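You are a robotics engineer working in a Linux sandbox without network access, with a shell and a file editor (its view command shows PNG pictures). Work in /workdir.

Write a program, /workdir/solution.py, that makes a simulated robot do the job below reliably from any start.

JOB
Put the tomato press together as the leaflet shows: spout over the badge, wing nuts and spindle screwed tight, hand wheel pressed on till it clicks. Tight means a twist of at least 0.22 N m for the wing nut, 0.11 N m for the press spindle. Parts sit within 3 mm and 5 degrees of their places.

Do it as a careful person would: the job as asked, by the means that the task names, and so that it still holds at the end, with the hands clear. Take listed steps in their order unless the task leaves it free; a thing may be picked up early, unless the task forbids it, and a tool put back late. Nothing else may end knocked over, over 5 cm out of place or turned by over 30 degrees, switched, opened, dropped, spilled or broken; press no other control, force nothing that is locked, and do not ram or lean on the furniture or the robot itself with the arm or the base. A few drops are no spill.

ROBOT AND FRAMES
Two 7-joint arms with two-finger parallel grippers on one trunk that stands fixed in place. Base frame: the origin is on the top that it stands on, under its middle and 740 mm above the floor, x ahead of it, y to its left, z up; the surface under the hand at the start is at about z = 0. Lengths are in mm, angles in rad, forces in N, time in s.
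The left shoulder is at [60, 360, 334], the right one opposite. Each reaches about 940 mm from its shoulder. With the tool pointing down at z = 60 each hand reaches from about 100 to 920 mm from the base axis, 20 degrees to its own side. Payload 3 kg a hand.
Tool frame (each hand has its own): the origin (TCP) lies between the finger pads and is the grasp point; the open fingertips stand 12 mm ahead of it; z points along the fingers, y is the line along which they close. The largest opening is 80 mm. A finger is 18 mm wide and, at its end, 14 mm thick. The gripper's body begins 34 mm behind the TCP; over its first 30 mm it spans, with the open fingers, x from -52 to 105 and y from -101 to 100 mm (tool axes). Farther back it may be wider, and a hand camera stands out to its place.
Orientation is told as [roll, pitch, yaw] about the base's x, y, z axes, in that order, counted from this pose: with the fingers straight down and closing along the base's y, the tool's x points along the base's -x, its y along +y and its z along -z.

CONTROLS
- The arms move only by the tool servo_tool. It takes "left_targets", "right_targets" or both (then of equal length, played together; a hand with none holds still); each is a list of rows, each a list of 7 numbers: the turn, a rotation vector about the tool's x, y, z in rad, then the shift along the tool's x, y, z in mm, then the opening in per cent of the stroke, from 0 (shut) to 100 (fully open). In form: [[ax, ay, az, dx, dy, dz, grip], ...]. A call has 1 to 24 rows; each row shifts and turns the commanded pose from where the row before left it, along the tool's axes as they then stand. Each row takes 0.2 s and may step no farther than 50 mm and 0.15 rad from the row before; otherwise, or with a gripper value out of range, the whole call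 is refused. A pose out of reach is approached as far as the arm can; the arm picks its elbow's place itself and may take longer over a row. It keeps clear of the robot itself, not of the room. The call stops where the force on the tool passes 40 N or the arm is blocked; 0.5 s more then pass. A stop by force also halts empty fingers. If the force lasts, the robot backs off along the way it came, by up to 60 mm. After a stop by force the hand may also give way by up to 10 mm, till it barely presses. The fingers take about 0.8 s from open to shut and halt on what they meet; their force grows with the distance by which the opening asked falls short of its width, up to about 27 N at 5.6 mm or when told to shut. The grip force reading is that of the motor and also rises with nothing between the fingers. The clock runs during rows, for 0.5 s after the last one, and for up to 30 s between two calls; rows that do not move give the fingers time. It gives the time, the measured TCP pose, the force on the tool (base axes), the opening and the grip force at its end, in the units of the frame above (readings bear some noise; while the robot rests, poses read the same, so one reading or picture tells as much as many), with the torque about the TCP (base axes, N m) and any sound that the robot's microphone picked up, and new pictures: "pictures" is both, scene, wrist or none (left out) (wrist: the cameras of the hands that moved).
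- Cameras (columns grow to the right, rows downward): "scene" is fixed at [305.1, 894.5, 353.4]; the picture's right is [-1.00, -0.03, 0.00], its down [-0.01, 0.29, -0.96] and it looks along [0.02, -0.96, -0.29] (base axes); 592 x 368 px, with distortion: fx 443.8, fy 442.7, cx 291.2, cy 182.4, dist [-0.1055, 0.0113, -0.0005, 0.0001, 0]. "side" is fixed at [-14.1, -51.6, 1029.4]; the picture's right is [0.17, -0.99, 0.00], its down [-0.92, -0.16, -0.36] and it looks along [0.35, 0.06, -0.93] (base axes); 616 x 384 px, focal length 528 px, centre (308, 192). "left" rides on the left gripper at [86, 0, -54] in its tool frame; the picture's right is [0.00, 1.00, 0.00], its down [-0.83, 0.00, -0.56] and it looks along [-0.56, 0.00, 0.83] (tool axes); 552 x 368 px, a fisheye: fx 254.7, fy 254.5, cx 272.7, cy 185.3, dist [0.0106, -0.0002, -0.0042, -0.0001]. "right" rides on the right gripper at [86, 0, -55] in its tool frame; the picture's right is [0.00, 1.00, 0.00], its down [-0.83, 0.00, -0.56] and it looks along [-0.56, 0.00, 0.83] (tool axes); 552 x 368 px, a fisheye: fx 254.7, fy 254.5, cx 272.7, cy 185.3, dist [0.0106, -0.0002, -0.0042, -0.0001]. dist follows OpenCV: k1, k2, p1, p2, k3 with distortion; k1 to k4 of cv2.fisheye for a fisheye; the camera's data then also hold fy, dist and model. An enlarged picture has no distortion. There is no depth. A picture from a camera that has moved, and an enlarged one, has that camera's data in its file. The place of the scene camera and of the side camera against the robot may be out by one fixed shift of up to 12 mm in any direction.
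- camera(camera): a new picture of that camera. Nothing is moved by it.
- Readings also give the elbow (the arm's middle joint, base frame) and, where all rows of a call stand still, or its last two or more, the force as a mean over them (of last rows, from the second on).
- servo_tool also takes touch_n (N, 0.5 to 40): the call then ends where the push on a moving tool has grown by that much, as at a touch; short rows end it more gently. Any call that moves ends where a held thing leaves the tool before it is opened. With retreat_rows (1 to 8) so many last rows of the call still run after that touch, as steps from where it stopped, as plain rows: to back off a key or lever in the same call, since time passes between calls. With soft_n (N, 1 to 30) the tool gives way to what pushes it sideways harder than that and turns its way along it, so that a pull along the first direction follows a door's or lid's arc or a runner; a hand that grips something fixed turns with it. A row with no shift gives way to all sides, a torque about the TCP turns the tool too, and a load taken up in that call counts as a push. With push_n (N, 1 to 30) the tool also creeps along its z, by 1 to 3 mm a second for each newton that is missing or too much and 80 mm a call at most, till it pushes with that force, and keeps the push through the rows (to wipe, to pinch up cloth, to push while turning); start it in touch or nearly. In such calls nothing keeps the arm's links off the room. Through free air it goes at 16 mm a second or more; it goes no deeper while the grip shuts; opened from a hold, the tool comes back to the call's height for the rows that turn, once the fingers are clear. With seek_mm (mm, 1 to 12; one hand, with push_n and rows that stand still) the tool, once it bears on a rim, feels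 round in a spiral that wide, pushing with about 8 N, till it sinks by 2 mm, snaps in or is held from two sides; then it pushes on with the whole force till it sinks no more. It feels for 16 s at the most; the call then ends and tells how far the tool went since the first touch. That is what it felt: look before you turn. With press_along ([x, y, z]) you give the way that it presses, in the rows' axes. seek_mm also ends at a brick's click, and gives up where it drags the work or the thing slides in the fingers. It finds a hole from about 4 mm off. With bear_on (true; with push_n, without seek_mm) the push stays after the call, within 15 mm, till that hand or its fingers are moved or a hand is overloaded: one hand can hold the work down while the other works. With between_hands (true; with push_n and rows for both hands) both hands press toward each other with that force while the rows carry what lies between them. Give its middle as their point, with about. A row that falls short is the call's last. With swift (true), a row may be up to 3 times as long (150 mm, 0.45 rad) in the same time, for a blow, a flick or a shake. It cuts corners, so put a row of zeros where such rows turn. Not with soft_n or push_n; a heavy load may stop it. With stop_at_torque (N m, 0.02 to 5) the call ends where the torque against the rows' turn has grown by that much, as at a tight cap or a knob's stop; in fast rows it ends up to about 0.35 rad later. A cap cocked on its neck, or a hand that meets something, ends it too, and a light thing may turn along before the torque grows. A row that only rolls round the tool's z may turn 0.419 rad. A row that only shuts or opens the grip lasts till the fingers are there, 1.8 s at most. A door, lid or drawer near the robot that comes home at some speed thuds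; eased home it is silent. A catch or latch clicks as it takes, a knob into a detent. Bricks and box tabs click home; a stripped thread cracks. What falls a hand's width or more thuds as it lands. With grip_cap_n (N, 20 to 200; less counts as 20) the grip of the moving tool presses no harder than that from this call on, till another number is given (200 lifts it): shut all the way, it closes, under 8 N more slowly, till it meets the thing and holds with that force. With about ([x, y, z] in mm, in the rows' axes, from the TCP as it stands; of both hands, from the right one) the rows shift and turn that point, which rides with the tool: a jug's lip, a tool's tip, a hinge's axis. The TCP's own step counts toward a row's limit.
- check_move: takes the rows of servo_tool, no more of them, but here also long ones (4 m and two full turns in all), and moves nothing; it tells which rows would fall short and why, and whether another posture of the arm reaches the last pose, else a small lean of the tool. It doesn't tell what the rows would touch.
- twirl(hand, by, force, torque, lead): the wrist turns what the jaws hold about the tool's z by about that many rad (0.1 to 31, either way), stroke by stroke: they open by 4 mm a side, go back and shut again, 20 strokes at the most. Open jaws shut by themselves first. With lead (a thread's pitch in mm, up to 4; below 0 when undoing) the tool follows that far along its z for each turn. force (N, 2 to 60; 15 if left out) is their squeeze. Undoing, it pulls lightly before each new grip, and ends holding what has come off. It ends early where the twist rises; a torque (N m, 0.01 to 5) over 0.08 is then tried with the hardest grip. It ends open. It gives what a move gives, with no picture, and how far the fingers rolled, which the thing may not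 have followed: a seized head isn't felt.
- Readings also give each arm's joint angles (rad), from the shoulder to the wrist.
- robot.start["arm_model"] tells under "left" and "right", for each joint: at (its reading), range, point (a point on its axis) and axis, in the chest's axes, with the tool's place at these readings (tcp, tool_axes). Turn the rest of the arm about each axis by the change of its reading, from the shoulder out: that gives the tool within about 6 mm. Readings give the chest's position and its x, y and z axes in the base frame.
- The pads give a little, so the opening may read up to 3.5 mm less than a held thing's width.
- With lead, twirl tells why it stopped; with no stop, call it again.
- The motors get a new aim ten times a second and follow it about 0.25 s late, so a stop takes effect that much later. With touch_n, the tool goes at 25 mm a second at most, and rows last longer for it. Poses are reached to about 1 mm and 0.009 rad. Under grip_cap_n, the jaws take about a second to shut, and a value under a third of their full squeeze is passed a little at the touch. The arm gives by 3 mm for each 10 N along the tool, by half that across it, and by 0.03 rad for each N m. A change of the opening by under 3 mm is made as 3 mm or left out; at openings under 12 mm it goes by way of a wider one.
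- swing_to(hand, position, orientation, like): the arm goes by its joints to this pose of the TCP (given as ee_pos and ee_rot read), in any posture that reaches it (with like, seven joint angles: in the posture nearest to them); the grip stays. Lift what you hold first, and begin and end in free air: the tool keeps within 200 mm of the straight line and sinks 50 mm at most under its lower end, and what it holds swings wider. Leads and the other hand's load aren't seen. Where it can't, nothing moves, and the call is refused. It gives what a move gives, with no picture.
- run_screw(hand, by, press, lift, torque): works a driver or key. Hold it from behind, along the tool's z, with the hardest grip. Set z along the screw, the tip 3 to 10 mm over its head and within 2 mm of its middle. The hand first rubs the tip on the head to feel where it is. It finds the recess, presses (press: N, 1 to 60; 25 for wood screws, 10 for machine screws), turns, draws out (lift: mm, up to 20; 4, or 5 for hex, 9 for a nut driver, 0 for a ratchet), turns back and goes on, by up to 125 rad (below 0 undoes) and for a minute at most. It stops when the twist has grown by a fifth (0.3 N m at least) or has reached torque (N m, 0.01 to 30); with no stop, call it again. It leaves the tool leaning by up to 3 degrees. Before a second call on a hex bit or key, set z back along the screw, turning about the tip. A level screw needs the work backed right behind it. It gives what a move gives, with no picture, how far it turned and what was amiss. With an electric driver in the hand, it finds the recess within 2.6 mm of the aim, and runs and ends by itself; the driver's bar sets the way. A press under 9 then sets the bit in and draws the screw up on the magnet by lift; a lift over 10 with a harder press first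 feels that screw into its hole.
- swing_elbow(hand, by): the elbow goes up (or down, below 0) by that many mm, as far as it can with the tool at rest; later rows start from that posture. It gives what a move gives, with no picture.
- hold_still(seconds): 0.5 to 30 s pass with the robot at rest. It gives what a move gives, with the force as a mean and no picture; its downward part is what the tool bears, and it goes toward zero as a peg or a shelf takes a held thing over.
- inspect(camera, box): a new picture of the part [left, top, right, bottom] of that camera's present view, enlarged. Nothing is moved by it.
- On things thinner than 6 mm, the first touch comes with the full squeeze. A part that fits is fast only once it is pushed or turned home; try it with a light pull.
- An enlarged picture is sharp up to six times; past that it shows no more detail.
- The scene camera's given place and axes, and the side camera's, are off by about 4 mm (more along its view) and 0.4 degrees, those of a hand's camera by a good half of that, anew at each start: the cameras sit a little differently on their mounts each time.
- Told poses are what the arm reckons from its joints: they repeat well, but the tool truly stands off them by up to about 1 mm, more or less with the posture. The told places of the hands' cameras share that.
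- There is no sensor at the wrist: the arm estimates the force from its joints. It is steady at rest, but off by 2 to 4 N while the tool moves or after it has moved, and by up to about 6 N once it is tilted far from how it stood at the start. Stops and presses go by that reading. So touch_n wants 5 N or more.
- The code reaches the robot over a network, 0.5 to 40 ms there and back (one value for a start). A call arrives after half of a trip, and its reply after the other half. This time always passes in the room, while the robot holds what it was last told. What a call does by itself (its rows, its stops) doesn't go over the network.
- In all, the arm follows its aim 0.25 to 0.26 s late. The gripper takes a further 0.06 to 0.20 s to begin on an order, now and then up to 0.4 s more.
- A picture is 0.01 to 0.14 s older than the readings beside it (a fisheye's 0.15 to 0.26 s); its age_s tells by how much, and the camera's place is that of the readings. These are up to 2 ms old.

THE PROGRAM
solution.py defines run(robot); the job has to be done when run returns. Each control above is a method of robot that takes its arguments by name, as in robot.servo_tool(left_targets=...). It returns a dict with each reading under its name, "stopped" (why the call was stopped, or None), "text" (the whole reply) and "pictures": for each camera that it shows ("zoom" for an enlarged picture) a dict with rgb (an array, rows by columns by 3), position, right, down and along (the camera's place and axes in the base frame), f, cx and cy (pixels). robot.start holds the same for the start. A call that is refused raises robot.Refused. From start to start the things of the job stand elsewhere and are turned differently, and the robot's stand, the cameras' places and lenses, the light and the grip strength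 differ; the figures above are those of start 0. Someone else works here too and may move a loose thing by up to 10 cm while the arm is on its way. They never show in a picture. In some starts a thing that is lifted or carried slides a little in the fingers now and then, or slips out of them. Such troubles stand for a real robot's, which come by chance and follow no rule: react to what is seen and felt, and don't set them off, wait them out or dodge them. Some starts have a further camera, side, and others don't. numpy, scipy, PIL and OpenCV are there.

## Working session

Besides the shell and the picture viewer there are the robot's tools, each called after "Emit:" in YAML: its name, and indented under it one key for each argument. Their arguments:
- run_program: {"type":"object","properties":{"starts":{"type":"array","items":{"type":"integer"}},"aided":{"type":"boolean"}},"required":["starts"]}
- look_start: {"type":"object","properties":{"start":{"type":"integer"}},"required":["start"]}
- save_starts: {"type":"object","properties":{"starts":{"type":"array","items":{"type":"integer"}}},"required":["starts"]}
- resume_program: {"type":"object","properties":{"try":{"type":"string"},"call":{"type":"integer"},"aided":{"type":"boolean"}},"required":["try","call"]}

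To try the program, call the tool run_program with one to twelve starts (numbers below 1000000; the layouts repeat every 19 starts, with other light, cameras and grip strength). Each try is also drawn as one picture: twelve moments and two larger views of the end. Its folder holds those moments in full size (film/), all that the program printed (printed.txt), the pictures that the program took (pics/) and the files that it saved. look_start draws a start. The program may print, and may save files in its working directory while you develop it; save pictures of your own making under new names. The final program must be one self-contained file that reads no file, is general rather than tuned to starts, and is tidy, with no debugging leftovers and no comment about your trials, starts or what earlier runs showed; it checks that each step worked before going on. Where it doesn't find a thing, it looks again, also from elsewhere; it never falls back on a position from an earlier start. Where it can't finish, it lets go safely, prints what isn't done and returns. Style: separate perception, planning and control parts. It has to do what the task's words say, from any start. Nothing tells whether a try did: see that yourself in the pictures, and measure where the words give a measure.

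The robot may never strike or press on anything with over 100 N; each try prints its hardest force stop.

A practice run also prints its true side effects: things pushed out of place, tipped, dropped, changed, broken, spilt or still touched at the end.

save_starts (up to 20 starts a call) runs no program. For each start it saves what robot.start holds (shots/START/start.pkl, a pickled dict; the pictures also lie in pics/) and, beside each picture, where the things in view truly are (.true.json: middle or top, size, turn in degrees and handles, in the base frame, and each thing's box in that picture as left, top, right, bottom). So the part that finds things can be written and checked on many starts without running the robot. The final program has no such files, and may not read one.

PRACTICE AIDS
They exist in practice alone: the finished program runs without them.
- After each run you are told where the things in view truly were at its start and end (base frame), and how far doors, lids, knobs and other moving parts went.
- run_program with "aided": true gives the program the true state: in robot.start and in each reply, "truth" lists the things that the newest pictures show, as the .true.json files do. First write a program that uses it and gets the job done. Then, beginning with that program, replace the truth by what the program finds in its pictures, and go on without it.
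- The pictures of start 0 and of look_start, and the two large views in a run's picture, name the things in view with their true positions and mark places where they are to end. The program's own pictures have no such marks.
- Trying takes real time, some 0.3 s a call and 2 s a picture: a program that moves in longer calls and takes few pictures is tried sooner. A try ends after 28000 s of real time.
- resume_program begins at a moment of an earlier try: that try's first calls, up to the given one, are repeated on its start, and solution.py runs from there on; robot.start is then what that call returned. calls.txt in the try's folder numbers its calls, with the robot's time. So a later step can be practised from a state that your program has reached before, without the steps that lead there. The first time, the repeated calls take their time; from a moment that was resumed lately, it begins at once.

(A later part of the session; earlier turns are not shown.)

Emit:
run_program:
  starts: [114,115,116,117,119,120]

```text
start 114: the program ran to its end; ended at 2237 s after 1266 calls; force stops 0; side effects: none; picture: runs/045_start114/film.png
truly, at the start (base frame, mm): press base middle [312.0, -15.0, 78.0], turned -170.0 degrees; juice basin middle [400.0, 363.0, 21.0], turned -90.0 degrees; draining disc middle [256.0, 368.0, 19.0], turned -90.0 degrees; pierced drum middle [395.0, 153.0, 41.0], turned -177.0 degrees; pressing plate middle [269.0, 213.0, 40.0], turned -90.0 degrees; thrust button middle [262.0, -241.0, 15.0], turned -120.0 degrees; press crossbar middle [430.0, -250.0, 20.0], turned -90.0 degrees; column sleeve middle [360.0, -150.0, 63.0], turned -90.0 degrees; washer middle [270.0, -145.0, 18.0], turned -90.0 degrees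; column sleeve middle [360.0, -205.0, 63.0], turned -90.0 degrees; washer middle [270.0, -195.0, 18.0], turned -90.0 degrees; wing nut middle [210.0, -335.0, 8.0], turned -170.0 degrees; wing nut middle [228.0, -295.0, 16.0], turned -136.0 degrees; press spindle middle [319.0, -171.0, 20.0], turned -158.0 degrees; hand wheel middle [365.0, -374.0, 22.0], turned 76.0 degrees; press leaflet middle [625.0, 93.0, 133.0], turned -91.0 degrees
truly, at the end (base frame, mm): press base middle [312.0, -15.0, 78.0], turned -170.0 degrees; juice basin middle [310.0, -4.0, 31.0], turned -170.0 degrees; draining disc middle [311.0, -16.0, 33.0], turned -118.0 degrees; pierced drum middle [311.0, -16.0, 55.0], turned 140.0 degrees; pressing plate middle [312.0, -16.0, 76.0], turned -118.0 degrees; thrust button middle [312.0, -16.0, 107.0], turned -122.0 degrees; press crossbar middle [311.0, -16.0, 140.0], turned -170.0 degrees; column sleeve middle [231.0, -30.0, 73.0], turned -97.0 degrees; washer middle [232.0, -30.0, 145.0], turned -59.0 degrees; column sleeve middle [392.0, -2.0, 73.0], turned -65.0 degrees; washer middle [393.0, -1.0, 145.0], turned -45.0 degrees; wing nut middle [231.0, -31.0, 157.0], turned 36.0 degrees; wing nut middle [393.0, -1.0, 157.0], turned 40.0 degrees; press spindle middle [311.0, -16.0, 153.0], turned -160.0 degrees; hand wheel middle [311.0, -16.0, 188.0], turned 165.0 degrees
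The press is put together.

start 115: the program ran to its end; ended at 2644 s after 1518 calls; force stops 0; side effects: none; picture: runs/045_start115/film.png
truly, at the start (base frame, mm): press base middle [241.0, 51.0, 78.0], turned 161.0 degrees; juice basin middle [399.0, 408.0, 21.0], turned -87.0 degrees; draining disc middle [260.0, 391.0, 19.0], turned 12.0 degrees; pierced drum middle [422.0, 254.0, 41.0], turned -87.0 degrees; pressing plate middle [277.0, 251.0, 40.0], turned -87.0 degrees; thrust button middle [221.0, -258.0, 15.0], turned 68.0 degrees; press crossbar middle [419.0, -248.0, 20.0], turned 92.0 degrees; column sleeve middle [360.0, -100.0, 63.0], turned -90.0 degrees; washer middle [270.0, -95.0, 18.0], turned -90.0 degrees; column sleeve middle [360.0, -155.0, 63.0], turned -90.0 degrees; washer middle [270.0, -145.0, 18.0], turned -90.0 degrees; wing nut middle [232.0, -165.0, 16.0], turned -88.0 degrees; wing nut middle [311.0, -84.0, 16.0], turned 92.0 degrees; press spindle middle [330.0, -247.0, 20.0], turned 38.0 degrees; hand wheel middle [341.0, -317.0, 22.0], turned 88.0 degrees; press leaflet middle [611.0, 71.0, 133.0], turned -91.0 degrees
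truly, at the end (base frame, mm): press base middle [238.0, 49.0, 78.0], turned 162.0 degrees; juice basin middle [242.0, 59.0, 31.0], turned 164.0 degrees; draining disc middle [238.0, 48.0, 33.0], turned 100.0 degrees; pierced drum middle [237.0, 48.0, 55.0], turned -142.0 degrees; pressing plate middle [238.0, 48.0, 76.0], turned -85.0 degrees; thrust button middle [238.0, 48.0, 107.0], turned 136.0 degrees; press crossbar middle [237.0, 49.0, 140.0], turned 162.0 degrees; column sleeve middle [160.0, 72.0, 73.0], turned -51.0 degrees; washer middle [316.0, 23.0, 145.0], turned -74.0 degrees; column sleeve middle [316.0, 24.0, 73.0], turned -76.0 degrees; washer middle [159.0, 73.0, 145.0], turned -89.0 degrees; wing nut middle [316.0, 23.0, 157.0], turned 51.0 degrees; wing nut middle [160.0, 73.0, 157.0], turned -103.0 degrees; press spindle middle [237.0, 49.0, 153.0], turned 67.0 degrees; hand wheel middle [237.0, 49.0, 188.0], turned -154.0 degrees
At the basin: the basin slipped out of the fingers. Looking again.
The basin lies where no hand gets at it. Opening the press again.
At the basin: neither hand gets at the basin. Looking again.
The press is put together.

start 116: the program ran to its end; ended at 2217 s after 1226 calls; force stops 0; side effects: none; picture: runs/045_start116/film.png
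truly, at the start (base frame, mm): press base middle [217.0, -16.0, 78.0], turned -6.0 degrees; juice basin middle [429.0, 303.0, 21.0], turned -88.0 degrees; draining disc middle [255.0, 338.0, 19.0], turned -74.0 degrees; pierced drum middle [447.0, 152.0, 40.0], turned -9.0 degrees; pressing plate middle [268.0, 216.0, 40.0], turned -91.0 degrees; thrust button middle [271.0, -323.0, 15.0], turned 40.0 degrees; press crossbar middle [422.0, -227.0, 20.0], turned 83.0 degrees; column sleeve middle [360.0, -150.0, 63.0], turned -90.0 degrees; washer middle [270.0, -145.0, 18.0], turned -90.0 degrees; column sleeve middle [360.0, -205.0, 63.0], turned -90.0 degrees; washer middle [270.0, -195.0, 18.0], turned -90.0 degrees; wing nut middle [346.0, -298.0, 16.0], turned 167.0 degrees; wing nut middle [217.0, -311.0, 10.0], turned 79.0 degrees; press spindle middle [438.0, -383.0, 20.0], turned -176.0 degrees; hand wheel middle [368.0, -396.0, 18.0], turned 77.0 degrees; press leaflet middle [630.0, 26.0, 133.0], turned -89.0 degrees
truly, at the end (base frame, mm): press base middle [217.0, -16.0, 78.0], turned -6.0 degrees; juice basin middle [216.0, -26.0, 31.0], turned -6.0 degrees; draining disc middle [218.0, -15.0, 33.0], turned -45.0 degrees; pierced drum middle [218.0, -16.0, 55.0], turned 37.0 degrees; pressing plate middle [218.0, -16.0, 76.0], turned 166.0 degrees; thrust button middle [218.0, -16.0, 107.0], turned 49.0 degrees; press crossbar middle [217.0, -15.0, 140.0], turned -7.0 degrees; column sleeve middle [299.0, -24.0, 73.0], turned -79.0 degrees; washer middle [299.0, -24.0, 145.0], turned -73.0 degrees; column sleeve middle [136.0, -7.0, 73.0], turned -56.0 degrees; washer middle [136.0, -6.0, 145.0], turned -121.0 degrees; wing nut middle [136.0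, -7.0, 157.0], turned -31.0 degrees; wing nut middle [299.0, -24.0, 157.0], turned 40.0 degrees; press spindle middle [217.0, -15.0, 153.0], turned -59.0 degrees; hand wheel middle [217.0, -15.0, 188.0], turned -20.0 degrees
The press is put together.

start 117: the program ran to its end; ended at 2268 s after 1289 calls; force stops 0; side effects: none; picture: runs/045_start117/film.png
truly, at the start (base frame, mm): press base middle [245.0, 57.0, 78.0], turned 165.0 degrees; juice basin middle [454.0, 403.0, 21.0], turned -78.0 degrees; draining disc middle [259.0, 405.0, 19.0], turned -87.0 degrees; pierced drum middle [425.0, 254.0, 41.0], turned -87.0 degrees; pressing plate middle [278.0, 239.0, 40.0], turned 89.0 degrees; thrust button middle [234.0, -288.0, 15.0], turned -14.0 degrees; press crossbar middle [439.0, -100.0, 20.0], turned 77.0 degrees; column sleeve middle [360.0, -100.0, 63.0], turned -90.0 degrees; washer middle [270.0, -95.0, 18.0], turned -90.0 degrees; column sleeve middle [360.0, -155.0, 63.0], turned -90.0 degrees; washer middle [270.0, -145.0, 18.0], turned -90.0 degrees; wing nut middle [318.0, -167.0, 16.0], turned 73.0 degrees; wing nut middle [446.0, -300.0, 16.0], turned 46.0 degrees; press spindle middle [245.0, -205.0, 20.0], turned -86.0 degrees; hand wheel middle [352.0, -288.0, 22.0], turned -90.0 degrees; press leaflet middle [625.0, 40.0, 133.0], turned -91.0 degrees
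truly, at the end (base frame, mm): press base middle [245.0, 57.0, 78.0], turned 165.0 degrees; juice basin middle [249.0, 67.0, 31.0], turned 161.0 degrees; draining disc middle [245.0, 55.0, 33.0], turned 141.0 degrees; pierced drum middle [246.0, 56.0, 55.0], turned -127.0 degrees; pressing plate middle [245.0, 55.0, 76.0], turned 75.0 degrees; thrust button middle [245.0, 55.0, 107.0], turned 78.0 degrees; press crossbar middle [245.0, 57.0, 140.0], turned 165.0 degrees; column sleeve middle [166.0, 77.0, 73.0], turned -53.0 degrees; washer middle [324.0, 35.0, 145.0], turned -74.0 degrees; column sleeve middle [324.0, 36.0, 73.0], turned -97.0 degrees; washer middle [166.0, 77.0, 145.0], turned -91.0 degrees; wing nut middle [325.0, 36.0, 157.0], turned 52.0 degrees; wing nut middle [166.0, 77.0, 157.0], turned -113.0 degrees; press spindle middle [245.0, 57.0, 153.0], turned 4.0 degrees; hand wheel middle [245.0, 57.0, 188.0], turned -35.0 degrees
At the disc: the left hand was stopped on its way. Looking again.
At the disc: the disc slipped out of the fingers. Looking again.
The press is put together.

start 119: the program ran to its end; ended at 2548 s after 1495 calls; force stops 0; side effects: none; picture: runs/045_start119/film.png
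truly, at the start (base frame, mm): press base middle [278.0, 57.0, 78.0], turned -18.0 degrees; juice basin middle [472.0, 378.0, 21.0], turned 91.0 degrees; draining disc middle [257.0, 415.0, 19.0], turned -90.0 degrees; pierced drum middle [387.0, 235.0, 41.0], turned -79.0 degrees; pressing plate middle [270.0, 260.0, 40.0], turned -90.0 degrees; thrust button middle [290.0, -320.0, 15.0], turned 16.0 degrees; press crossbar middle [471.0, -257.0, 18.0], turned -80.0 degrees; column sleeve middle [360.0, -100.0, 63.0], turned -90.0 degrees; washer middle [270.0, -95.0, 18.0], turned -90.0 degrees; column sleeve middle [360.0, -155.0, 63.0], turned -90.0 degrees; washer middle [270.0, -145.0, 18.0], turned -90.0 degrees; wing nut middle [213.0, -117.0, 8.0], turned 57.0 degrees; wing nut middle [252.0, -251.0, 16.0], turned 118.0 degrees; press spindle middle [310.0, -127.0, 20.0], turned -148.0 degrees; hand wheel middle [352.0, -288.0, 22.0], turned -90.0 degrees; press leaflet middle [607.0, 78.0, 133.0], turned -92.0 degrees
truly, at the end (base frame, mm): press base middle [278.0, 56.0, 78.0], turned -18.0 degrees; juice basin middle [275.0, 46.0, 31.0], turned -18.0 degrees; draining disc middle [278.0, 57.0, 33.0], turned -36.0 degrees; pierced drum middle [278.0, 57.0, 55.0], turned -144.0 degrees; pressing plate middle [278.0, 57.0, 76.0], turned -94.0 degrees; thrust button middle [278.0, 57.0, 107.0], turned 41.0 degrees; press crossbar middle [278.0, 58.0, 140.0], turned -18.0 degrees; column sleeve middle [357.0, 32.0, 73.0], turned 113.0 degrees; washer middle [356.0, 32.0, 145.0], turned -134.0 degrees; column sleeve middle [201.0, 82.0, 73.0], turned -52.0 degrees; washer middle [200.0, 82.0, 145.0], turned -60.0 degrees; wing nut middle [200.0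, 82.0, 157.0], turned -122.0 degrees; wing nut middle [356.0, 32.0, 157.0], turned 53.0 degrees; press spindle middle [278.0, 58.0, 153.0], turned -56.0 degrees; hand wheel middle [278.0, 58.0, 188.0], turned -64.0 degrees
At the drum: the drum is not where it was. Looking again.
At the washer: the fingers met something on their way to the washer. Looking again.
At the nut: the fingers do not close on the nut as they should. Looking again.
The press is put together.

start 120: the program ran to its end; ended at 2311 s after 1362 calls; force stops 0; side effects: none; picture: runs/045_start120/film.png
truly, at the start (base frame, mm): press base middle [281.0, -49.0, 78.0], turned -88.0 degrees; juice basin middle [401.0, 310.0, 21.0], turned -90.0 degrees; draining disc middle [257.0, 315.0, 19.0], turned -90.0 degrees; pierced drum middle [442.0, 127.0, 41.0], turned -164.0 degrees; pressing plate middle [281.0, 157.0, 40.0], turned -123.0 degrees; thrust button middle [238.0, -399.0, 15.0], turned -177.0 degrees; press crossbar middle [430.0, -300.0, 20.0], turned -90.0 degrees; column sleeve middle [360.0, -200.0, 63.0], turned -90.0 degrees; washer middle [270.0, -195.0, 18.0], turned -90.0 degrees; column sleeve middle [360.0, -255.0, 63.0], turned -90.0 degrees; washer middle [270.0, -245.0, 18.0], turned -90.0 degrees; wing nut middle [437.0, -434.0, 9.0], turned 164.0 degrees; wing nut middle [231.0, -347.0, 16.0], turned 35.0 degrees; press spindle middle [232.0, -301.0, 20.0], turned -18.0 degrees; hand wheel middle [369.0, -445.0, 17.0], turned 86.0 degrees; press leaflet middle [629.0, -15.0, 133.0], turned -89.0 degrees
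truly, at the end (base frame, mm): press base middle [281.0, -49.0, 78.0], turned -88.0 degrees; juice basin middle [270.0, -50.0, 31.0], turned -88.0 degrees; draining disc middle [282.0, -50.0, 33.0], turned -97.0 degrees; pierced drum middle [281.0, -49.0, 55.0], turned -177.0 degrees; pressing plate middle [282.0, -49.0, 76.0], turned 179.0 degrees; thrust button middle [282.0, -50.0, 107.0], turned -84.0 degrees; press crossbar middle [282.0, -49.0, 140.0], turned -88.0 degrees; column sleeve middle [278.0, 33.0, 73.0], turned -53.0 degrees; washer middle [285.0, -131.0, 145.0], turned -53.0 degrees; column sleeve middle [284.0, -131.0, 73.0], turned -101.0 degrees; washer middle [279.0, 33.0, 145.0], turned -60.0 degrees; wing nut middle [285.0, -131.0, 157.0], turned 21.0 degrees; wing nut middle [278.0, 33.0, 157.0], turned 56.0 degrees; press spindle middle [282.0, -49.0, 153.0], turned -51.0 degrees; hand wheel middle [282.0, -49.0, 188.0], turned -22.0 degrees
At the button: the button slipped out of the fingers. Looking again.
The press is put together.
```

```bash
cd /workdir; cat dev/l.sh; W=190 dev/l.sh 045_start117 | head -70
```

```text
#!/bin/bash
# l.sh run [from call] : compact log
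cat /workdir/runs/$1*/log.txt | sed 's/np.float64//g;s/array//g;s/  */ /g;s/\[ /[/g;s/stopped in row \([0-9]*\) ([a-z]* hand): the force on the tool changed /touch\1/' | awk -v f=${2:-0} -F'[][]' '$2>=f' | grep -vE "^\[[0-9]+\] (survey|edge|leaflet|drying board|peg board|mount) " | cut -c1-${W:-170}
[56] base [((0.72), ([246.00, 57.00, 78.00]), 0), ((0.11), ([338.00, 579.00, 80.00]), 0)]
[56] crossbar [((0.72), ([440.00, -101.00, 18.00]), 0), ((0.13), ([262.00, 577.00, 13.00]), 0)]
[56] basin [((0.63), ([455.00, 402.00, 19.00]), 0), ((0.27), ([433.00, 229.00, 26.00]), 0)]
[56] drum [((0.71), ([425.00, 252.00, 41.00]), 0), ((0.23), ([255.00, 410.00, 36.00]), 0)]
[56] plate [((0.76), ([278.00, 238.00, 40.00]), 0), ((0.12), ([312.00, 519.00, 32.00]), 0)]
[56] disc [((0.64), ([259.00, 403.00, 21.00]), 0), ((0.39), ([424.00, 253.00, 20.00]), 0)]
[56] wheel [((0.76), ([352.00, -289.00, 16.00]), 0), ((0.31), ([430.00, 254.00, 17.00]), 0)]
[56] spindle [((0.65), ([245.00, -206.00, 18.00]), 88), ((0.17), ([278.00, 564.00, 8.00]), 103)]
[56] button [((0.74), ([233.00, -289.00, 12.00]), 0), ((0.32), ([440.00, -309.00, 14.00]), 0)]
[56] nut [((0.63), ([317.00, -167.00, 14.00]), 96), ((0.58), ([446.00, -302.00, 13.00]), 87), ((0.16), ([430.00, -304.00, 19.00]), 180)]
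[56] CPU basin 39 rss 372 19:03:56
[56] ===== basin left [455.22 401.51 21.00] 0.256 10 1.091 [245.43 55.76 18.00] 0.000 22.000 22.000 0.000
[68] examine basin [453.90 402.13 20.71] 0.000 moved [-1.32 0.62 -0.29] 0.632
[70] settle 1 [0.04 0.55 0.10] 0.005
[71] down False [0.06 -0.25 0.20] [2.20 0.00 1.70]
[72] shut 9.400 [2.20 0.20 1.50]
[76] grip basin 9.400 [-0.22 0.25 0.81] [0.00 -0.00 0.00] 0.636
[76] level None
[89] press [245.60 55.27 -0.00] 2.883 moved [0.18 -0.49] 0.715
[89] support base [245.55 55.17 -0.89] moved [-0.05 -0.10 -0.89] 0.710
[91] grip basin 9.000 [-0.08 0.29 4.31] [0.00 -0.00 0.00] 0.596
[91] ===== basin left held 0.347 10.000 0.835 [245.60 55.27 18.00] 0.000 10.000 22.000 0.000
[91] level [200, 205]
[101] press [245.61 55.25 -0.00] 2.884 moved [0.01 -0.02] 0.727
[101] support base [245.61 55.21 -0.24] moved [0.00 -0.04 -0.24] 0.724
[103] grip basin 9.000 [-0.03 0.40 4.51] [0.00 -0.01 0.00] 0.596
[109] settle 4 [0.41 0.13 0.37] 0.002
[112] touch 4.132 [2.20 0.50 -0.20]
[113] touch 4.132 [1.70 -1.40 -0.40]
[113] inserted [-0.01 0.77 1.13] [1.70 -1.40 -0.40] [0.10 0.15 0.01]
[113] centre [0.01 -0.73 -0.00]
[118] settle 4 [-0.07 0.08 0.00] 0.001
[119] touch 1.900 [0.30 -0.90 0.60]
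[120] open 22.000 [0.20 -0.70 0.70]
[135] press [245.22 54.91 -0.00] 2.888 moved [-0.39 -0.34] 0.664
[135] examine basin [248.54 65.98 30.15] 0.000 moved [-0.11 -0.12 -0.62] 0.717
[135] CHECK basin [0.33 0.44 -0.85] -0.067 -0.855
[135] CPU disc 48 rss 372 19:05:12
[135] ===== disc left [259.27 403.30 18.85] 45.001 23.600 3.620 [244.79 54.57 22.00] 0.000 35.600 35.600 0.000
[148] examine disc [258.94 404.44 18.47] 0.000 moved [-0.33 1.14 -0.38] 0.845
[149] settle 0 [0.03 -0.30 0.56] 0.009
[150] down False [0.17 -0.20 0.44] [0.50 0.60 2.90]
[151] shut 22.300 [0.20 0.50 3.00]
[153] TROUBLE the left hand was stopped on its way
[154] TROUBLE the disc slipped out of the fingers
[186] CPU surveyed 54 rss 372 19:05:54
[186] ===== disc left [262.64 400.00 18.85] 45.001 23.600 2.606 [245.23 55.33 22.00] 0.000 35.600 35.600 0.000
[198] examine disc [261.55 400.22 18.28] 0.000 moved [-1.08 0.22 -0.57] 0.854
[199] settle 0 [0.24 -0.04 -0.34] 0.008
[200] down False [-0.24 -0.56 0.04] [1.40 -0.80 1.40]
[201] shut 21.600 [0.70 0.60 2.20]
[205] grip disc 21.600 [-0.71 -0.15 0.46] [0.00 0.00 0.00] 0.781
[205] level [118, 118, 168, 168, 168]
[219] press [245.07 54.10 -0.00] 2.883 moved [-0.60 -1.58] 0.602 [-0.3, -0.1]
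[219] support basin [245.47 54.70 16.39] moved [0.08 0.59 -1.61] 0.734
[221] grip disc 21.600 [-1.30 0.50 -0.10] [-0.00 -0.01 -0.00] 0.618
[227] settle 4 [0.61 -0.45 0.33] 0.005
[229] touch 3.652 [1.10 0.10 1.30]
[229] inserted [0.55 -0.50 0.64] [1.10 0.10 1.30] [-0.20 0.04 0.00]
[229] centre [-0.95 -0.11 -0.00]
[230] settle 0 [0.23 -0.15 0.19] 0.003
[231] touch 2.200 [1.60 0.60 0.70]
[232] open 35.600 [1.40 0.40 0.00]
[246] press [244.31 54.77 -0.00] 2.886 moved [-0.76 0.67] 0.703 [-0.7, 0.5]
[246] examine disc [244.29 53.98 31.80] 0.000 moved [-0.23 -0.61 0.26] 0.648
[246] CHECK disc [-0.18 0.77 -1.35] 1.590 -1.355
[246] CPU drum 65 rss 372 19:06:57
[246] ===== drum left [426.40 252.86 40.80] 0.256 3.200 0.467 [244.29 53.98 22.00] 0.000 15.200 15.200 0.000
[259] examine drum [424.76 253.16 40.66] 0.000 moved [-1.65 0.30 -0.14] 0.745
[261] settle 1 [-0.16 -0.15 -0.50] 0.006
```

```bash
cd /workdir && for n in 114 115 116 117 119 120; do echo == $n; grep -h "CHECK" runs/045_start$n/log.txt | grep -E "basin|disc|drum|plate|button" | cut -c1-120; grep -h TROUBLE runs/045_start$n/log.txt| cut -c1-150; done
```

```text
== 114
[108] CHECK basin [-0.78 -0.80 -0.60] 0.002 -0.602
[202] CHECK disc [ 0.17 -0.32 -0.51] -0.204 -0.509
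[256] CHECK drum [ 1.24  0.60 -0.26] -0.295 -0.263
[317] CHECK plate [ 0.07  0.34 -0.37] -2.414 -0.368
[363] CHECK button [-0.28  0.09 -0.19] 0.762 -0.193
== 115
[257] CHECK basin [ 1.20 -0.17 25.15] 3.126 inf
[307] CHECK basin [ 0.75 -0.52 -0.61] 0.023 -0.612
[409] CHECK disc [-0.02 -0.40 -0.46] 0.964 -0.465
[468] CHECK drum [ 1.15  0.18 -0.04] 0.075 -0.035
[527] CHECK plate [-0.29  0.34 -0.92] -2.453 -0.924
[581] CHECK button [-0.19  0.27 -0.27] 2.238 -0.273
[92] TROUBLE the basin slipped out of the fingers
[257] TROUBLE neither hand gets at the basin
== 116
[111] CHECK basin [ 0.24  0.69 -0.78] -0.005 -0.781
[208] CHECK disc [-0.58  0.80 -1.26] -2.282 -1.264
[271] CHECK drum [ 1.03 -0.30 -0.14] 3.118 -0.136
[343] CHECK plate [ 0.13 -0.24 -0.17] 2.409 -0.168
[391] CHECK button [ 0.03  0.03 -0.86] 2.648 -0.860
== 117
[135] CHECK basin [ 0.33  0.44 -0.85] -0.067 -0.855
[246] CHECK disc [-0.18  0.77 -1.35] 1.590 -1.355
[306] CHECK drum [-0.68  0.68  0.10] 0.626 0.102
[364] CHECK plate [-1.00  0.55 -0.65] -2.150 -0.647
[416] CHECK button [-0.23 -0.05 -0.66] 2.995 -0.657
[153] TROUBLE the left hand was stopped on its way
[154] TROUBLE the disc slipped out of the fingers
== 119
[116] CHECK basin [ 0.54  0.29 -0.15] -0.016 -0.152
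[180] CHECK disc [ 0.20  0.28 -0.28] 1.607 -0.282
[286] CHECK drum [-0.18  0.24  0.18] -2.618 0.176
[346] CHECK plate [ 0.08  0.35 -0.42] 0.518 -0.424
[396] CHECK button [-0.44 -0.28  0.14] -3.097 0.136
[191] TROUBLE the drum is not where it was
[628] TROUBLE the fingers met something on their way to the washer
[847] TROUBLE the fingers do not close on the nut as they should
== 120
[114] CHECK basin [-0.62  0.25 -1.29] -0.006 -1.290
[175] CHECK disc [ 0.43  0.41 -0.48] -2.803 -0.482
[227] CHECK drum [ 0.38  0.29 -0.18] 1.016 -0.179
[292] CHECK plate [-0.42  0.32 -0.65] -2.631 -0.653
[399] CHECK button [0.03 0.24 0.17] -0.692 0.174
[310] TROUBLE the button slipped out of the fingers
```

```bash
cd /workdir && cat src/e_ascene.py; sed -n 84,135p src/b_parts.py
```

```text
# ======================================================================================
# What is known about the table
# ======================================================================================

SHUT_IN = 50.0    # nearer than this to the press, a hand hardly gets down to the table


def pieces_of(group):
    """The shapes of a group of bodies, each with its pose in the first one's frame."""
    return [(body.shape, inverse(group[0].pose) @ body.pose) for body in group]


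def move_group(group, pose):
    """Move bodies together, so that the first one comes to this pose."""
    for body, (_, relative) in zip(group, pieces_of(group)):
        body.pose = pose @ relative


class Scene:
    """The things on the table."""

    def __init__(self):
        self.loose, self.built, self.boards, self.others = [], [], [], []
        self.walls = (690.0, -530.0)
        self.absent = []    # bodies that a close look did not find where they were thought to be

    def bodies(self, without=()):
        return [b for b in self.loose + self.built + self.boards + self.others if b not in without]

    def blockers(self, without=()):
        return [(b.shape, b.pose) for b in self.loose + self.built if b not in without]

    def part(self, kind):
        return next(b for b in self.built if b.kind == kind)

    def build(self, body):
        """From now on the body is a part of the press."""
        self.loose.remove(body)
        self.built.append(body)

    def unbuild(self):
        """The last part of the press no longer counts as one."""
        self.loose.append(self.built.pop())

    def steps_left(self):
        return LEAFLET_STEPS[max(len(self.built) - 1, 0):]

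    def of_kind(self, kind):
        return [body for body in self.loose if body.kind == kind]

    def at_press(self, kind):
        """The loose parts of a kind that lie on the press or right beside it."""
        return [body for body in self.of_kind(kind) if self.built[0].covers(body.middle, -SHUT_IN)]

    def riders(self, body):
        """The loose parts that lie on this one."""
        if body.kind not in TOPS or tilt_of(body.pose) > 0.1:
            return []
        return [other for other in self.loose if other is not body and body.covers(other.middle, 3.0)
                and 0 < other.surface(6.0)[:, 2].min() - body.pose[2, 3] < TOPS[body.kind] + 5]

    def relocate(self, body, pose):
        """A part has been carried to this pose, with whatever lay on it."""
        riders = self.riders(body)
        move_group([body, *riders], pose)
        body.moves += 1
        for rider in riders:
            rider.examined = False

    def groups(self):
        """The parts of the press, in groups that have play against each other."""
        loose = [("basin",), ("disc",), ("drum",), ("plate", "button")]
        groups = [[body for body in self.built if body.kind in kinds] for kinds in loose]
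        return [group for group in [[b for b in self.built if b not in sum(groups, [])], *groups] if group]

    def flats(self):
        """The level tops on which things may lie: (body, height of its top)."""
        return [(b, b.pose[2, 3] + TOPS[b.kind]) for b in self.boards + self.built if b.kind in TOPS]

    def ground(self, points, inset=0.0):
        """The height of the top that lies under each point."""
        heights = np.zeros(len(points))
        for body, top in self.flats():
            heights[body.covers(points, inset) & (points[:, 2] > top - 20)] = top
        for peg in self.pegs(WASHER_PEGS):
            heights[np.linalg.norm(points[:, :2] - peg[:2, 3], axis=1) < 7 - inset / 2] = WASHER_PEG_TOP
        return heights

    def clearance(self, body):
        """How far a body is above what it lies on."""
        points = body.surface(3.0)
        return (points[:, 2] - self.ground(points, 2.5)).min()

    def set_down(self, body):
        """Take out a small error in the height at which a loose body was seen."""
        clearance = self.clearance(body)
        if abs(clearance) < (3.5 if body.examined else 6.0):
            body.pose = moved(body.pose, -clearance * UP)

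    def resting_places(self, places):
        """Those of the places at which a thing could lie, each at the height of what it would lie on."""
        keep = (places[:, 0] < self.walls[0]) & (places[:, 1] > self.walls[1])
        places = places[keep]
        found = [places + self.ground(places + 20 * UP)[:, None] * UP]
        found += [places[body.covers(places)] + top * UP for body, top in self.flats() if top > 40]
        for peg in self.pegs(WASHER_PEGS):
            found.append(places[np.linalg.norm(places[:, :2] - peg[:2, 3], axis=1) < 12] + WASHER_PEG_TOP * UP)
        return np.concatenate(found)

    def pegs(self, frames):
        return [board.pose @ frame for board in self.boards if board.kind == "peg board" for frame in frames]


class HeightMap:
    """The height of everything that stands on the table, seen from above."""

    CORNER, SIZE, CELL = np.array([-150.0, -750.0]), np.array([960.0, 1620.0]), 1.5
    BLOCK = 8

    def __init__(self, bodies):
        self.heights = np.zeros((self.SIZE / self.CELL).astype(int), np.float32)
        for points in [TRUNK.surface(4.0)] + [b.surface(4.0 if b.shape.reach > 200 else 1.4) for b in bodies]:
            np.maximum.at(self.heights, self.cells(points, self.CELL, self.heights), points[:, 2])
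        self._grown = {}

    def raised(self, height, nearest_x):
        """The map as if things of this height stood everywhere beyond the given x."""
        result, first = copy.copy(self), int((nearest_x - self.CORNER[0]) / self.CELL)
        result.heights, result._grown = self.heights.copy(), {}
        result.heights[first:] = np.maximum(self.heights[first:], height)
        return result

    def cells(self, points, size, grid):
        index = ((points[..., :2] - self.CORNER) / size).astype(np.int32)
        return np.clip(index[..., 0], 0, grid.shape[0] - 1), np.clip(index[..., 1], 0, grid.shape[1] - 1)

    def height(self, points, margin):
        """The greatest height within the margin around each point."""
        if margin not in self._grown:
            width = 2 * int(round(margin / self.CELL)) + 1
            disc = cv2.getStructuringElement(cv2.MORPH_ELLIPSE, (width, width))
            self._grown[margin] = cv2.dilate(self.heights, disc)
        return self._grown[margin][self.cells(points, self.CELL, self.heights)]

    def ball_height(self, centres, radius):
        """The lowest height that a ball's centre may have at each place."""
        size = self.CELL * self.BLOCK
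        if ("ball", radius) not in self._grown:
            rows, columns = self.heights.shape
            coarse = self.heights.reshape(rows // self.BLOCK, self.BLOCK, -1, self.BLOCK).max((1, 3))
            n = int(radius / size) + 1
            padded, grown = np.pad(coarse, n), np.zeros_like(coarse)
            for i, j in itertools.product(range(-n, n + 1), repeat=2):
                gap = max(0.0, math.hypot(i, j) - 0.7) * size
                if gap < radius:
                    window = padded[n + i:n + i + len(coarse), n + j:n + j + coarse.shape[1]]
                    grown = np.maximum(grown, window + math.sqrt(radius ** 2 - gap ** 2))
            self._grown["ball", radius] = grown
        grown = self._grown["ball", radius]
        return grown[self.cells(centres, size, grown)]
class Thread(NamedTuple):
    pitch: float
    tight: float     # the twist (N m) from which on it counts as tight
    snug: float      # the twist up to which the fingertips can spin it


class Fit(NamedTuple):
    """How a part goes onto another one."""

    kind: str
    mate: str
    seat: tuple               # its place in the mate's frame
    entry: float              # how far above its seat it first meets anything
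    drop: float = 0.0         # how far above its seat it may be let go
    guide: str = None         # the part, itself loose on its seat, that it has to pass on its way down
    play: float = None        # if it is so loose that it has to be slid to the middle: how far off it may stay
    stand_off: float = 0.0    # how far above its seat it comes to rest until it is screwed or pressed home
    thread: Thread = None


COLUMNS = (COLUMN_X, -COLUMN_X)
LEAFLET_STEPS = [
    Fit("basin", "base", (0, 0, 18), 8, play=2.0),
    Fit("disc", "base", (0, 0, 22), 10, guide="basin", play=2.0),
    Fit("drum", "base", (0, 0, 22), 7, guide="disc", play=2.8),
    Fit("plate", "base", (0, 0, 44), 44, guide="drum", play=1.5),
    Fit("button", "plate", (0, 0, 56), 8, drop=4),
    *[Fit("sleeve", "base", (x, 0, 18), 138, drop=8) for x in COLUMNS],
    Fit("crossbar", "base", (0, 0, 128), 28),
    *[Fit("washer", "base", (x, 0, 144), 12, drop=5) for x in COLUMNS],
    *[Fit("nut", "base", (x, 0, 147), 9, stand_off=7.6, thread=Thread(1.25, 0.22, 0.15)) for x in COLUMNS],
    Fit("spindle", "crossbar", (0, 0, -8), 32, stand_off=21.0, thread=Thread(3.0, 0.11, 0.3)),
    Fit("wheel", "spindle", (0, 0, 54), 11, stand_off=2.0),
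]


def look_alikes(kind, pose, count=24):
    """The poses at which a part of this kind fills the same space."""
    if kind in ("base", "basin"):
        return [pose]
    if kind in ("crossbar", "nut"):
        return [pose, pose @ rot_z(math.pi)]
    poses = [pose]
    if kind in TWO_ENDED and pose[2, 2] < 0.5:
        poses.append(pose @ shift(z=SHAPES[kind].high[2]) @ rot_x(math.pi))
    if tilt_of(pose) > 0.1:
        poses = [p @ rot_z(math.atan2(p[2, 1], p[2, 0])) for p in poses]
    return [p @ rot_z(a) for p in poses for a in circle_of(count)]


def nearest_alike(kind, pose, reference):
    return max(look_alikes(kind, pose, 180), key=lambda alike: (alike[:3, :3] * reference[:3, :3]).sum())
```

```bash
cd /workdir && sed -n 1,168p src/g_skills.py
```

```text
# ======================================================================================
# Control II: both arms among the things on the table
# ======================================================================================

TALLEST_LOOSE_THING, TALLEST_LOOSE_PART = 160.0, 72.0


class Rig:
    """Moves the arms without collisions."""

    def __init__(self, robot, scene):
        self.scene = scene
        self.arms = {side: Arm(robot, side) for side in SIDES}

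    def other(self, arm):
        return self.arms["left" if arm.side == "right" else "right"]

    def holder(self):
        """The arm that has a part in its fingers, if any."""
        return next((arm for arm in self.arms.values() if arm.load), None)

    def heights(self, without=(), besides=()):
        """Until the leaflet has been seen, the far part of the table is kept clear of."""
        heights = HeightMap([*self.scene.bodies([*without, *(arm.load for arm in self.arms.values())]), *besides])
        heights = heights if self.scene.built else heights.raised(TALLEST_LOOSE_THING, 100.0)
        return heights if self.scene.others else heights.raised(SHAPES["leaflet"].high[2] + 7, 540.0)

    def space(self, arm, heights=None, other_joints=None):
        other = self.other(arm)
        return FreeSpace(heights or self.heights(), self.scene.walls, arm.model, other.model,
                         other.joints if other_joints is None else other_joints)

    def spaces(self, arm, tallest=TALLEST_LOOSE_THING):
        """The arm's free space if loose things might stand anywhere, and as they were last seen."""
        heights = self.heights()
        return self.space(arm, heights.raised(tallest, 100.0)), self.space(arm, heights)

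    def working_spaces(self, without, besides=()):
        """Each arm's free space for handling these parts, with the other arm parked."""
        heights = self.heights(without, besides)
        return {side: self.space(arm, heights, parking_for(self.other(arm).model, self.scene))
                for side, arm in self.arms.items()}

    def rise(self, arm, spaces):
        """Lift the hand straight up to where it may travel."""
        for _ in range(8):
            for space in spaces:
                top = space.above(arm.joints, arm.points())
                if top is not None:
                    return None if top is arm.joints else arm.go(arm.model.tool(top))
            if spaces[-1].hovers([arm.pose], arm.points())[0]:
                return None
            arm.go(moved(arm.pose, 25 * UP), touch_n=BUMP)

    def cross(self, arm, joints, spaces):
        """Swing from one posture over the things to another one."""
        points = arm.points()
        for _ in range(5):
            path = next(filter(None, (space.path(arm.joints, joints, points) for space in spaces)), None)
            if path is None:
                arm.model.shun(joints)
                break
            refused = next((r for r in map(arm.swing, path) if r is not None), None)
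            if refused is None:
                return
            arm.model.shun(refused)
            if spaces[-1].way_free(arm.joints, [arm.pose, arm.model.tool(refused)], points):
                arm.move(arm.model.tool(refused))
            if not arm.model.welcome(joints)[0]:
                if distance_between(arm.pose, arm.model.tool(joints)) < 5:
                    return
                break
        raise NoWay(f"the {arm.side} arm finds no way to where it is needed")

    def cross_low(self, arm, joints):
        """Take a load to above a posture, low and level. Returns whether the arm got there."""
        spaces, points = self.spaces(arm, TALLEST_LOOSE_PART), arm.points()
        path = next(filter(None, (space.level_path(arm.joints, joints, points) for space in spaces)), None)
        note("level", path and [int(arm.model.tool(q)[2, 3]) for q in path])
        if path is None:
            return False
        arm.go(arm.model.tool(path[0]), step=20.0)
        for waypoint in path[1:]:
            if not arm.hop(waypoint):
                if not spaces[-1].way_free(arm.joints, [arm.pose, arm.model.tool(waypoint)], points):
                    return False
                arm.go(arm.model.tool(waypoint), step=25.0)
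        return np.abs(arm.joints - path[-1]).max() < 0.2

    def travel(self, arm, joints):
        """Take the arm to a posture: up, across, and down with care."""
        if not (arm.load and self.cross_low(arm, joints)):
            spaces = self.spaces(arm)
            self.rise(arm, spaces)
            top = spaces[0].above(joints, arm.points())
            self.cross(arm, joints if top is None else top, spaces)
        if distance_between(arm.pose, arm.model.tool(joints)) > 8:
            arm.go(arm.model.tool(joints), step=10.0, touch_n=BUMP)

    def is_parked(self, arm):
        return np.abs(arm.joints - parking_for(arm.model, self.scene)).max() < 0.2

    def park(self, arm):
        if not self.is_parked(arm):
            self.travel(arm, parking_for(arm.model, self.scene))

    def working_arm(self):
        return min(self.arms.values(), key=self.is_parked)

    def take_turn(self, side):
        """The arm of that side, with the other one out of its way."""
        self.park(self.other(self.arms[side]))
        return self.arms[side]


# ======================================================================================
# Control III: going to look
# ======================================================================================

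class Observer:
    """Takes the pictures that tell where things are, and keeps the scene up to date."""

    # The lines across the table along which each hand looks, at first and when something is missing.
    LANES = [{"left": 290, "right": -220}, {"left": 120, "right": -380}, {"left": 440, "right": -50}]
    TABLE_FRAMES = (((-180, -165), (45, 60)), ((-45, -165), (180, 60)))
    ROOM_FRAME = ((-180, -170), (180, 70))
    STEPS_ASIDE = [(0, 0, 0)] + [(reach * math.cos(a), reach * math.sin(a), lift)
                                 for a in circle_of(12) for reach in (45, 80) for lift in (0, 30, 70)]

    def __init__(self, rig):
        self.rig, self.scene = rig, rig.scene

    def _go_to_look(self, arm, eye, aim):
        """Bring the hand's camera to look from about this place. Returns whether it gets there."""
        joints = self.rig.spaces(arm)[0].lookout(eye, aim, arm.joints, arm.points())
        try:
            if joints is not None:
                self.rig.travel(arm, joints)
                arm.rest()
        except NoWay:
            return False
        return joints is not None

    def _sweep(self, side, y):
        """Pictures of a strip of the table from three places, and one of the room behind it."""
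        arm, views, wide = self.rig.take_turn(side), [], []
        if not arm.load:
            arm.set_opening(FULL_GAP)
        for eye in ((450, y, 420), (210, y + 110, 420), (210, y - 110, 420)):
            if self._go_to_look(arm, eye, (325, y, 0)):
                views += [arm.zoom(*frame) for frame in self.TABLE_FRAMES]
        if not self.scene.others and self._go_to_look(arm, (230, y - 60, 450), (600, y - 170, 50)):
            wide.append(arm.zoom(*self.ROOM_FRAME))
        if views and not arm.wood.any():
            arm.wood[:] = wood_chroma(views)
        return views, wide

    def _circle(self, spot):
        """Closer pictures of the table around a spot, from four sides."""
        arm, views = self.rig.take_turn("left" if spot[1] > 0 else "right"), []
        corners = np.array([(1, 1, 0), (-1, 1, 0), (-1, -1, 0), (1, -1, 0)])
        for corner in corners:
            if self._go_to_look(arm, spot + corner * (105, 125, 0) + 340 * UP, spot + 30 * UP):
                views += [arm.photo(spot + 65 * quarter + 40 * UP, 100.0) for quarter in corners]
        return views
```

```bash
cd /workdir && sed -n 231,500p src/g_skills.py
```

```text
        note("support", support.kind, pose[:3, 3], "moved", pose[:3, 3] - support.pose[:3, 3], _)
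        show(views, [(support.shape, pose)], others)
        if support not in self.scene.built:
            support.pose = pose
        return pose

    def go_above(self, body):
        """The arm whose camera looks down on a part from close by. If none does, one is brought there."""
        arm = self.rig.working_arm()
        if arm.pose[2, 2] < -0.8 and np.linalg.norm(arm.pose[:3, 3] - body.middle) < 160 or self.rig.holder():
            return arm
        spaces = self.rig.working_spaces([])
        for height, x, side in itertools.product((190, 270), (50, -50, 110), (arm.side, self.rig.other(arm).side)):
            looker = self.rig.arms[side]
            joints = spaces[side].lookout(body.middle + (x, 0, height), body.middle, looker.joints, looker.points())
            if joints is not None:
                self.rig.travel(self.rig.take_turn(side), joints)
                return looker
        return arm

    def examine(self, arm, body):
        """Measure a loose part's pose from close by; if it is on the press, the press's too."""
        mark = LOOKS[body.kind].mark or body.shape
        subject = np.concatenate([body.surface(9.0), apply(body.pose, mark.surface(2.0 if mark is not body.shape else 9.0))])
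        views = self.close_views(arm, [subject], 14.0, self.scene.blockers())
        if self.scene.built[0].covers(body.middle) and body.middle[2] > BASE_TOP:
            fit_press(self.scene, views, [(body.shape, body.pose)])
        area = body.middle[:2] + np.array([[-1], [1]]) * (15 + body.shape.reach / 3)
        match = Search(body.kind, views, self.scene, area, without=[body]).close_up(body.pose)
        note("examine", body.kind, match.body.middle, tilt_of(match.body.pose), "moved", match.body.middle - body.middle, match.likeness)
        show(views, [(body.shape, match.body.pose)], self.scene.blockers([body]))
        if match.likeness < PLAUSIBLE + 0.1:
            self.scene.absent.append(copy.copy(body))
            raise Trouble(f"the {body.kind} is not where it was")
        body.pose, body.examined, body.sure = match.body.pose, True, True

    def measure_grip(self, arm):
        """Measure how the held part sits in the fingers."""
        body = arm.load
        arm.rest()
        view = arm.photo(apply(arm.pose @ arm.grip, body.shape.surface(9.0)), 8.0)
        view.pose, view.blockers = inverse(arm.pose) @ view.pose, arm.blockers(np.eye(4))[:2]
        grip, support = held_pose(body.shape, arm.first_grip, arm.grip, view, [arm.last_down, -arm.pose[2, :3]])
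        note("grip", body.kind, arm.gap, (grip @ inverse(arm.first_grip))[:3, 3], rotation_vector(grip @ inverse(arm.first_grip)), support)
        show([view], [(body.shape, grip)])
        arm.grip, arm.last_down = grip, -arm.pose[2, :3]


# ======================================================================================
# Control IV: taking and placing parts
# ======================================================================================

class Handler:
    """Picks parts up and sets them down."""

    def __init__(self, rig, observer):
        self.rig, self.scene, self.observer = rig, rig.scene, observer

    def approach(self, arm, body, hold, keep_upright=False):
        """Hover over a part and look at it. Returns the tool's pose for the grip, or None if the part
        lies so differently that the grip has to be planned again."""
        arm.set_opening(hold.opening)
        self.rig.travel(arm, hold.hover)
        self.observer.examine(arm, body)
        if not keep_upright:
            self.scene.set_down(body)
        tool = nearest_alike(body.kind, body.upright_pose if keep_upright else body.pose, hold.part) @ hold.grasp.pose
        miss = (tool - hold.tool)[:3, 3] * [1, 1, 0.7]
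        if np.linalg.norm(miss) < 3.5 and angle_between(tool, hold.tool) < 0.1:
            return tool
        note("replan", miss, angle_between(tool, hold.tool))
        return None

    def reach(self, arm, body, tool):
        """Bring the open fingers down around a part: right down to the ground, if a thin one lies there."""
        tips = apply(tool, finger_points(arm.gap, 3.0))
        tips = tips[tips[:, 2] < tips[:, 2].min() + 0.8]
        ground = np.maximum(self.rig.heights([body]).height(tips, 0), self.scene.ground(tips))
        grounded = body.kind in ("nut", "washer") and np.median(tips[:, 2] - ground) < 2.4
        arm.settle(moved(tool, 22 * UP), tolerance=0.6, lean=0.02)
        stop = arm.lower(arm.pose[2, 3] - tool[2, 3] + 0.2, 2.0, touch_n=TOUCH + 1)
        if arm.pose[2, 3] > tool[2, 3] + 2:
            stop = not arm.feel_down(tool[2, 3], 1.0)
        note("down", bool(stop), arm.pose[:3, 3] - tool[:3, 3], arm.force)
        if arm.pose[2, 3] > tool[2, 3] + 3:
            raise Trouble(f"the fingers met something on their way to the {body.kind}")
        if grounded and not stop:
            stop = arm.lower(6.0, 0.8, touch_n=TOUCH - 1)
            note("grounded", bool(stop), arm.pose[:3, 3] - tool[:3, 3], arm.force)
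        elif stop and not grounded:
            arm.lower(-0.8, 1.0)

    def close_on(self, arm, body, hold):
        """Shut the fingers on a part. If they get no good grip, they leave it again. Returns whether they hold it."""
        width = hold.grasp.width
        arm.shut_gently(width)
        note("shut", arm.gap, arm.force)
        by_wing_tips = body.kind == "nut" and width > 38
        least = 39.7 - 0.4 * body.fumbles if by_wing_tips else max(width / 2, width - 5.0) - 0.5
        if least < arm.gap < min(1.5 * width, width + 5.0):
            return True
        body.fumbles += 1
        self.let_go(arm, hold)
        if body.fumbles % 3 == 0:
            raise Trouble(f"the fingers do not close on the {body.kind} as they should")
        return False

    def pick(self, arm, body, hold, tool):
        """Take a part and lift it. Returns whether it is in the fingers."""
        hover = arm.pose[2, 3]
        self.reach(arm, body, tool)
        if not self.close_on(arm, body, hold):
            return False
        body.pose, miss = tool @ inverse(hold.grasp.pose), inverse(arm.pose) @ tool
        arm.take(body, moved(miss, (0, -miss[1, 3], 0)) @ inverse(hold.grasp.pose))
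        self.lift(arm, hold, hover)
        return True

    def lift(self, arm, hold, height):
        body = arm.load
        if arm.lower(-12.0, 4.0, touch_n=BUMP):
            self.let_go(arm, hold)
            raise Trouble(f"the {body.kind} does not come up")
        arm.go(placed(arm.pose, [*arm.pose[:2, 3], height]), step=20.0)
        self.observer.measure_grip(arm)

    def insert(self, arm, target, hold, place):
        """Lower the held part onto its seat by feel. Returns whether it got there."""
        tool = target @ inverse(arm.grip)
        arm.settle(moved(tool, (max(place.entry, hold.rise) + 5) * UP), arm.grip[:3, 3], lean=0.008)
        end = hold.rise + (0.0 if place.support else 1.5) if place.drop else -3.0
        entered = tool[2, 3] + max(place.entry - 5, 4)
        if not arm.feel_down(entered, 1.0) and arm.pose[2, 3] > tool[2, 3] + place.entry - 3 > tool[2, 3] + 3:
            arm.seek()
        for height, step in ((4 + hold.rise, 4.0), (end, 1.0)):
            if arm.pose[2, 3] > entered + 2:
                break
            if not arm.feel_down(tool[2, 3] + height, step):
                if arm.pose[2, 3] < tool[2, 3] + hold.rise + 6:
                    break
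                arm.seek()
        note("inserted", apply(arm.pose, arm.grip[:3, 3]) - target[:3, 3], arm.force, arm.torque)
        return arm.pose[2, 3] < tool[2, 3] + hold.rise + 3.0

    def put(self, arm, hold, place):
        """Take the held part to a place and seat it there, still holding it.
        Returns False if it has shifted in the fingers so far that the move has to be planned again."""
        if has_shifted(arm.grip, hold):
            return False
        self.rig.travel(arm, hold.hover)
        hover, seat = arm.pose, place.support and inverse(place.support.pose) @ hold.part
        for _ in range(3):
            if place.support:
                hold = hold._replace(part=self.observer.locate_support(arm, hold, place) @ seat)
            self.observer.measure_grip(arm)
            if has_shifted(arm.grip, hold):
                return False
            if self.insert(arm, hold.part, hold, place):
                self.scene.relocate(arm.load, place.at_rest(hold.part))
                return True
            arm.go(placed(arm.pose, [*arm.pose[:2, 3], hover[2, 3]]), hover, step=10.0)
        raise Trouble(f"the {arm.load.kind} does not go into its place")

    def nudge(self, arm, body, hold, way):
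        """Push a part over the ground with the fingertips."""
        tool = self.approach(arm, body, hold)
        if tool is None:
            return
        self.reach(arm, body, tool)
        arm.lower(-0.5, 1.0)
        start = arm.pose
        arm.move(moved(start, way), step=4.0, touch_n=BUMP)
        self.scene.relocate(body, moved(body.pose, (arm.pose - start)[:3, 3] * (1, 1, 0) - 3 * unit(way)))
        body.examined = False
        arm.move(moved(arm.pose, -4 * unit(way)))
        self.let_go(arm, hold)

    def centre(self, arm):
        """Slide the held part, and whatever it touches, to the middle of the press."""
        aside = (self.scene.built[0].pose - arm.pose @ arm.grip)[:3, 3] * (1, 1, 0)
        note("centre", aside)
        if np.linalg.norm(aside) > 0.5:
            arm.settle(moved(arm.pose, aside + 2.0 * UP), arm.grip[:3, 3], lean=0.02)
            arm.feel_down(arm.pose[2, 3] - 4.0, 1.0)
            arm.load.pose = moved(arm.load.pose, aside)

    def let_go(self, arm, hold):
        arm.load = None
        arm.set_opening(hold.opening)
        note("open", arm.gap, arm.force)
        arm.lower(-12.0, 4.0)
        arm.go(placed(arm.pose, [*arm.pose[:2, 3], arm.model.tool(hold.hover)[2, 3]]), step=25.0)


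def has_shifted(grip, hold):
    """Whether a part sits in the fingers so differently that the hand may lack room."""
    change = grip @ hold.grasp.pose
    return np.linalg.norm(change[:3, 3]) > 2.5 or np.linalg.norm(rotation_vector(change)) > 0.07


class Fastener:
    """Screws or presses a part home. The hand is on it already, in line with it."""

    TWIST_RESERVE = 3.0    # the wrist's torque is only an estimate, and includes the fingers' rubbing

    @staticmethod
    def run_down(arm, thread, height):
        """Spin a part down its thread, for as long as the hand stays over it. Returns whether it came to a stop."""
        start, travel = arm.pose[:3, 3], 0.0
        while travel < height + 2 * thread.pitch:
            rolled, stop = arm.twirl(3 * math.pi, thread)
            if stop or rolled < 0.1 or np.linalg.norm((arm.pose[:3, 3] - start)[:2]) > 2.5:
                return "twist" in str(stop)
            travel += thread.pitch * rolled / (2 * math.pi)
            arm.settle(placed(upright(arm.pose, 0.0, -UP), start - min(travel, height) * UP), tolerance=0.7, lean=0.02)
        return False

    @staticmethod
    def run_up(arm, thread, height):
        """Spin a part up its thread by this height. Returns whether it has come off in the fingers."""
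        start, width, travel = arm.pose[:3, 3], arm.gap, 0.0
        while travel < height + 2 * thread.pitch:
            rolled, stop = arm.twirl(-3 * math.pi, thread)
            if stop or abs(rolled) < 0.1 or arm.gap < width + 2.5:
                break
            travel += thread.pitch * abs(rolled) / (2 * math.pi)
            arm.settle(placed(upright(arm.pose, 0.0, -UP), start + min(travel, height) * UP), tolerance=0.7, lean=0.02)
        return width / 2 < arm.gap < width + 2.5

    @staticmethod
    def loosen(arm):
        """One stroke backward, as far as the wrist goes; then the fingers come off the wings again."""
        for _ in range(16):
            if arm.model.slack(arm.joints) < 0.15 or arm.rows([[0, 0, -0.1, 0, 0, 0]]):
                break
            note("loosen", arm.twist())
        arm.rows([[0, 0, FORK_LAG / 3, 0, 0, 0]] * 3)

    def tighten(self, arm, thread):
        """One stroke in small steps, until the part resists hard, or fairly hard for long. Returns whether it does."""
        arm.rest()
        idle, twists = arm.twist(), [0.0] * 12
        while len(twists) < 76 and not arm.rows([[0, 0, 0.05, 0, 0, 0]]) and arm.model.slack(arm.joints) > 0.03:
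            twists.append(arm.twist() - idle)
            if max(twists[-1], 1.5 * np.median(twists[-12:])) > self.TWIST_RESERVE * thread.tight:
                note("tighten", np.array(twists[12:]), arm.gap)
                return True
        note("tighten FAILED", np.array(twists[12:]), arm.gap)
        return False

    @staticmethod
    def push(arm, force):
        """Push straight down, then ease off. Returns whether something was heard to click."""
        arm.rows([[0.0] * 6] * 15, push_n=force)
        note("push", arm.pose[:3, 3], arm.force, arm.reply.get("heard"))
        clicked = any(sound in str(arm.reply.get("heard")) for sound in ("click", "snap"))
        arm.rows([[0.0] * 6] * 10, push_n=1.0)
        return clicked

    def press(self, arm):
        """Press a part home. Returns whether it clicked, or else holds against a light pull."""
        if self.push(arm, 26.0):
            return True
        holds = bool(arm.lower(-7.0, 0.5, touch_n=TOUCH))
        note("pull", holds, arm.pose[:3, 3], arm.force)
        return self.push(arm, 30.0) or holds
```

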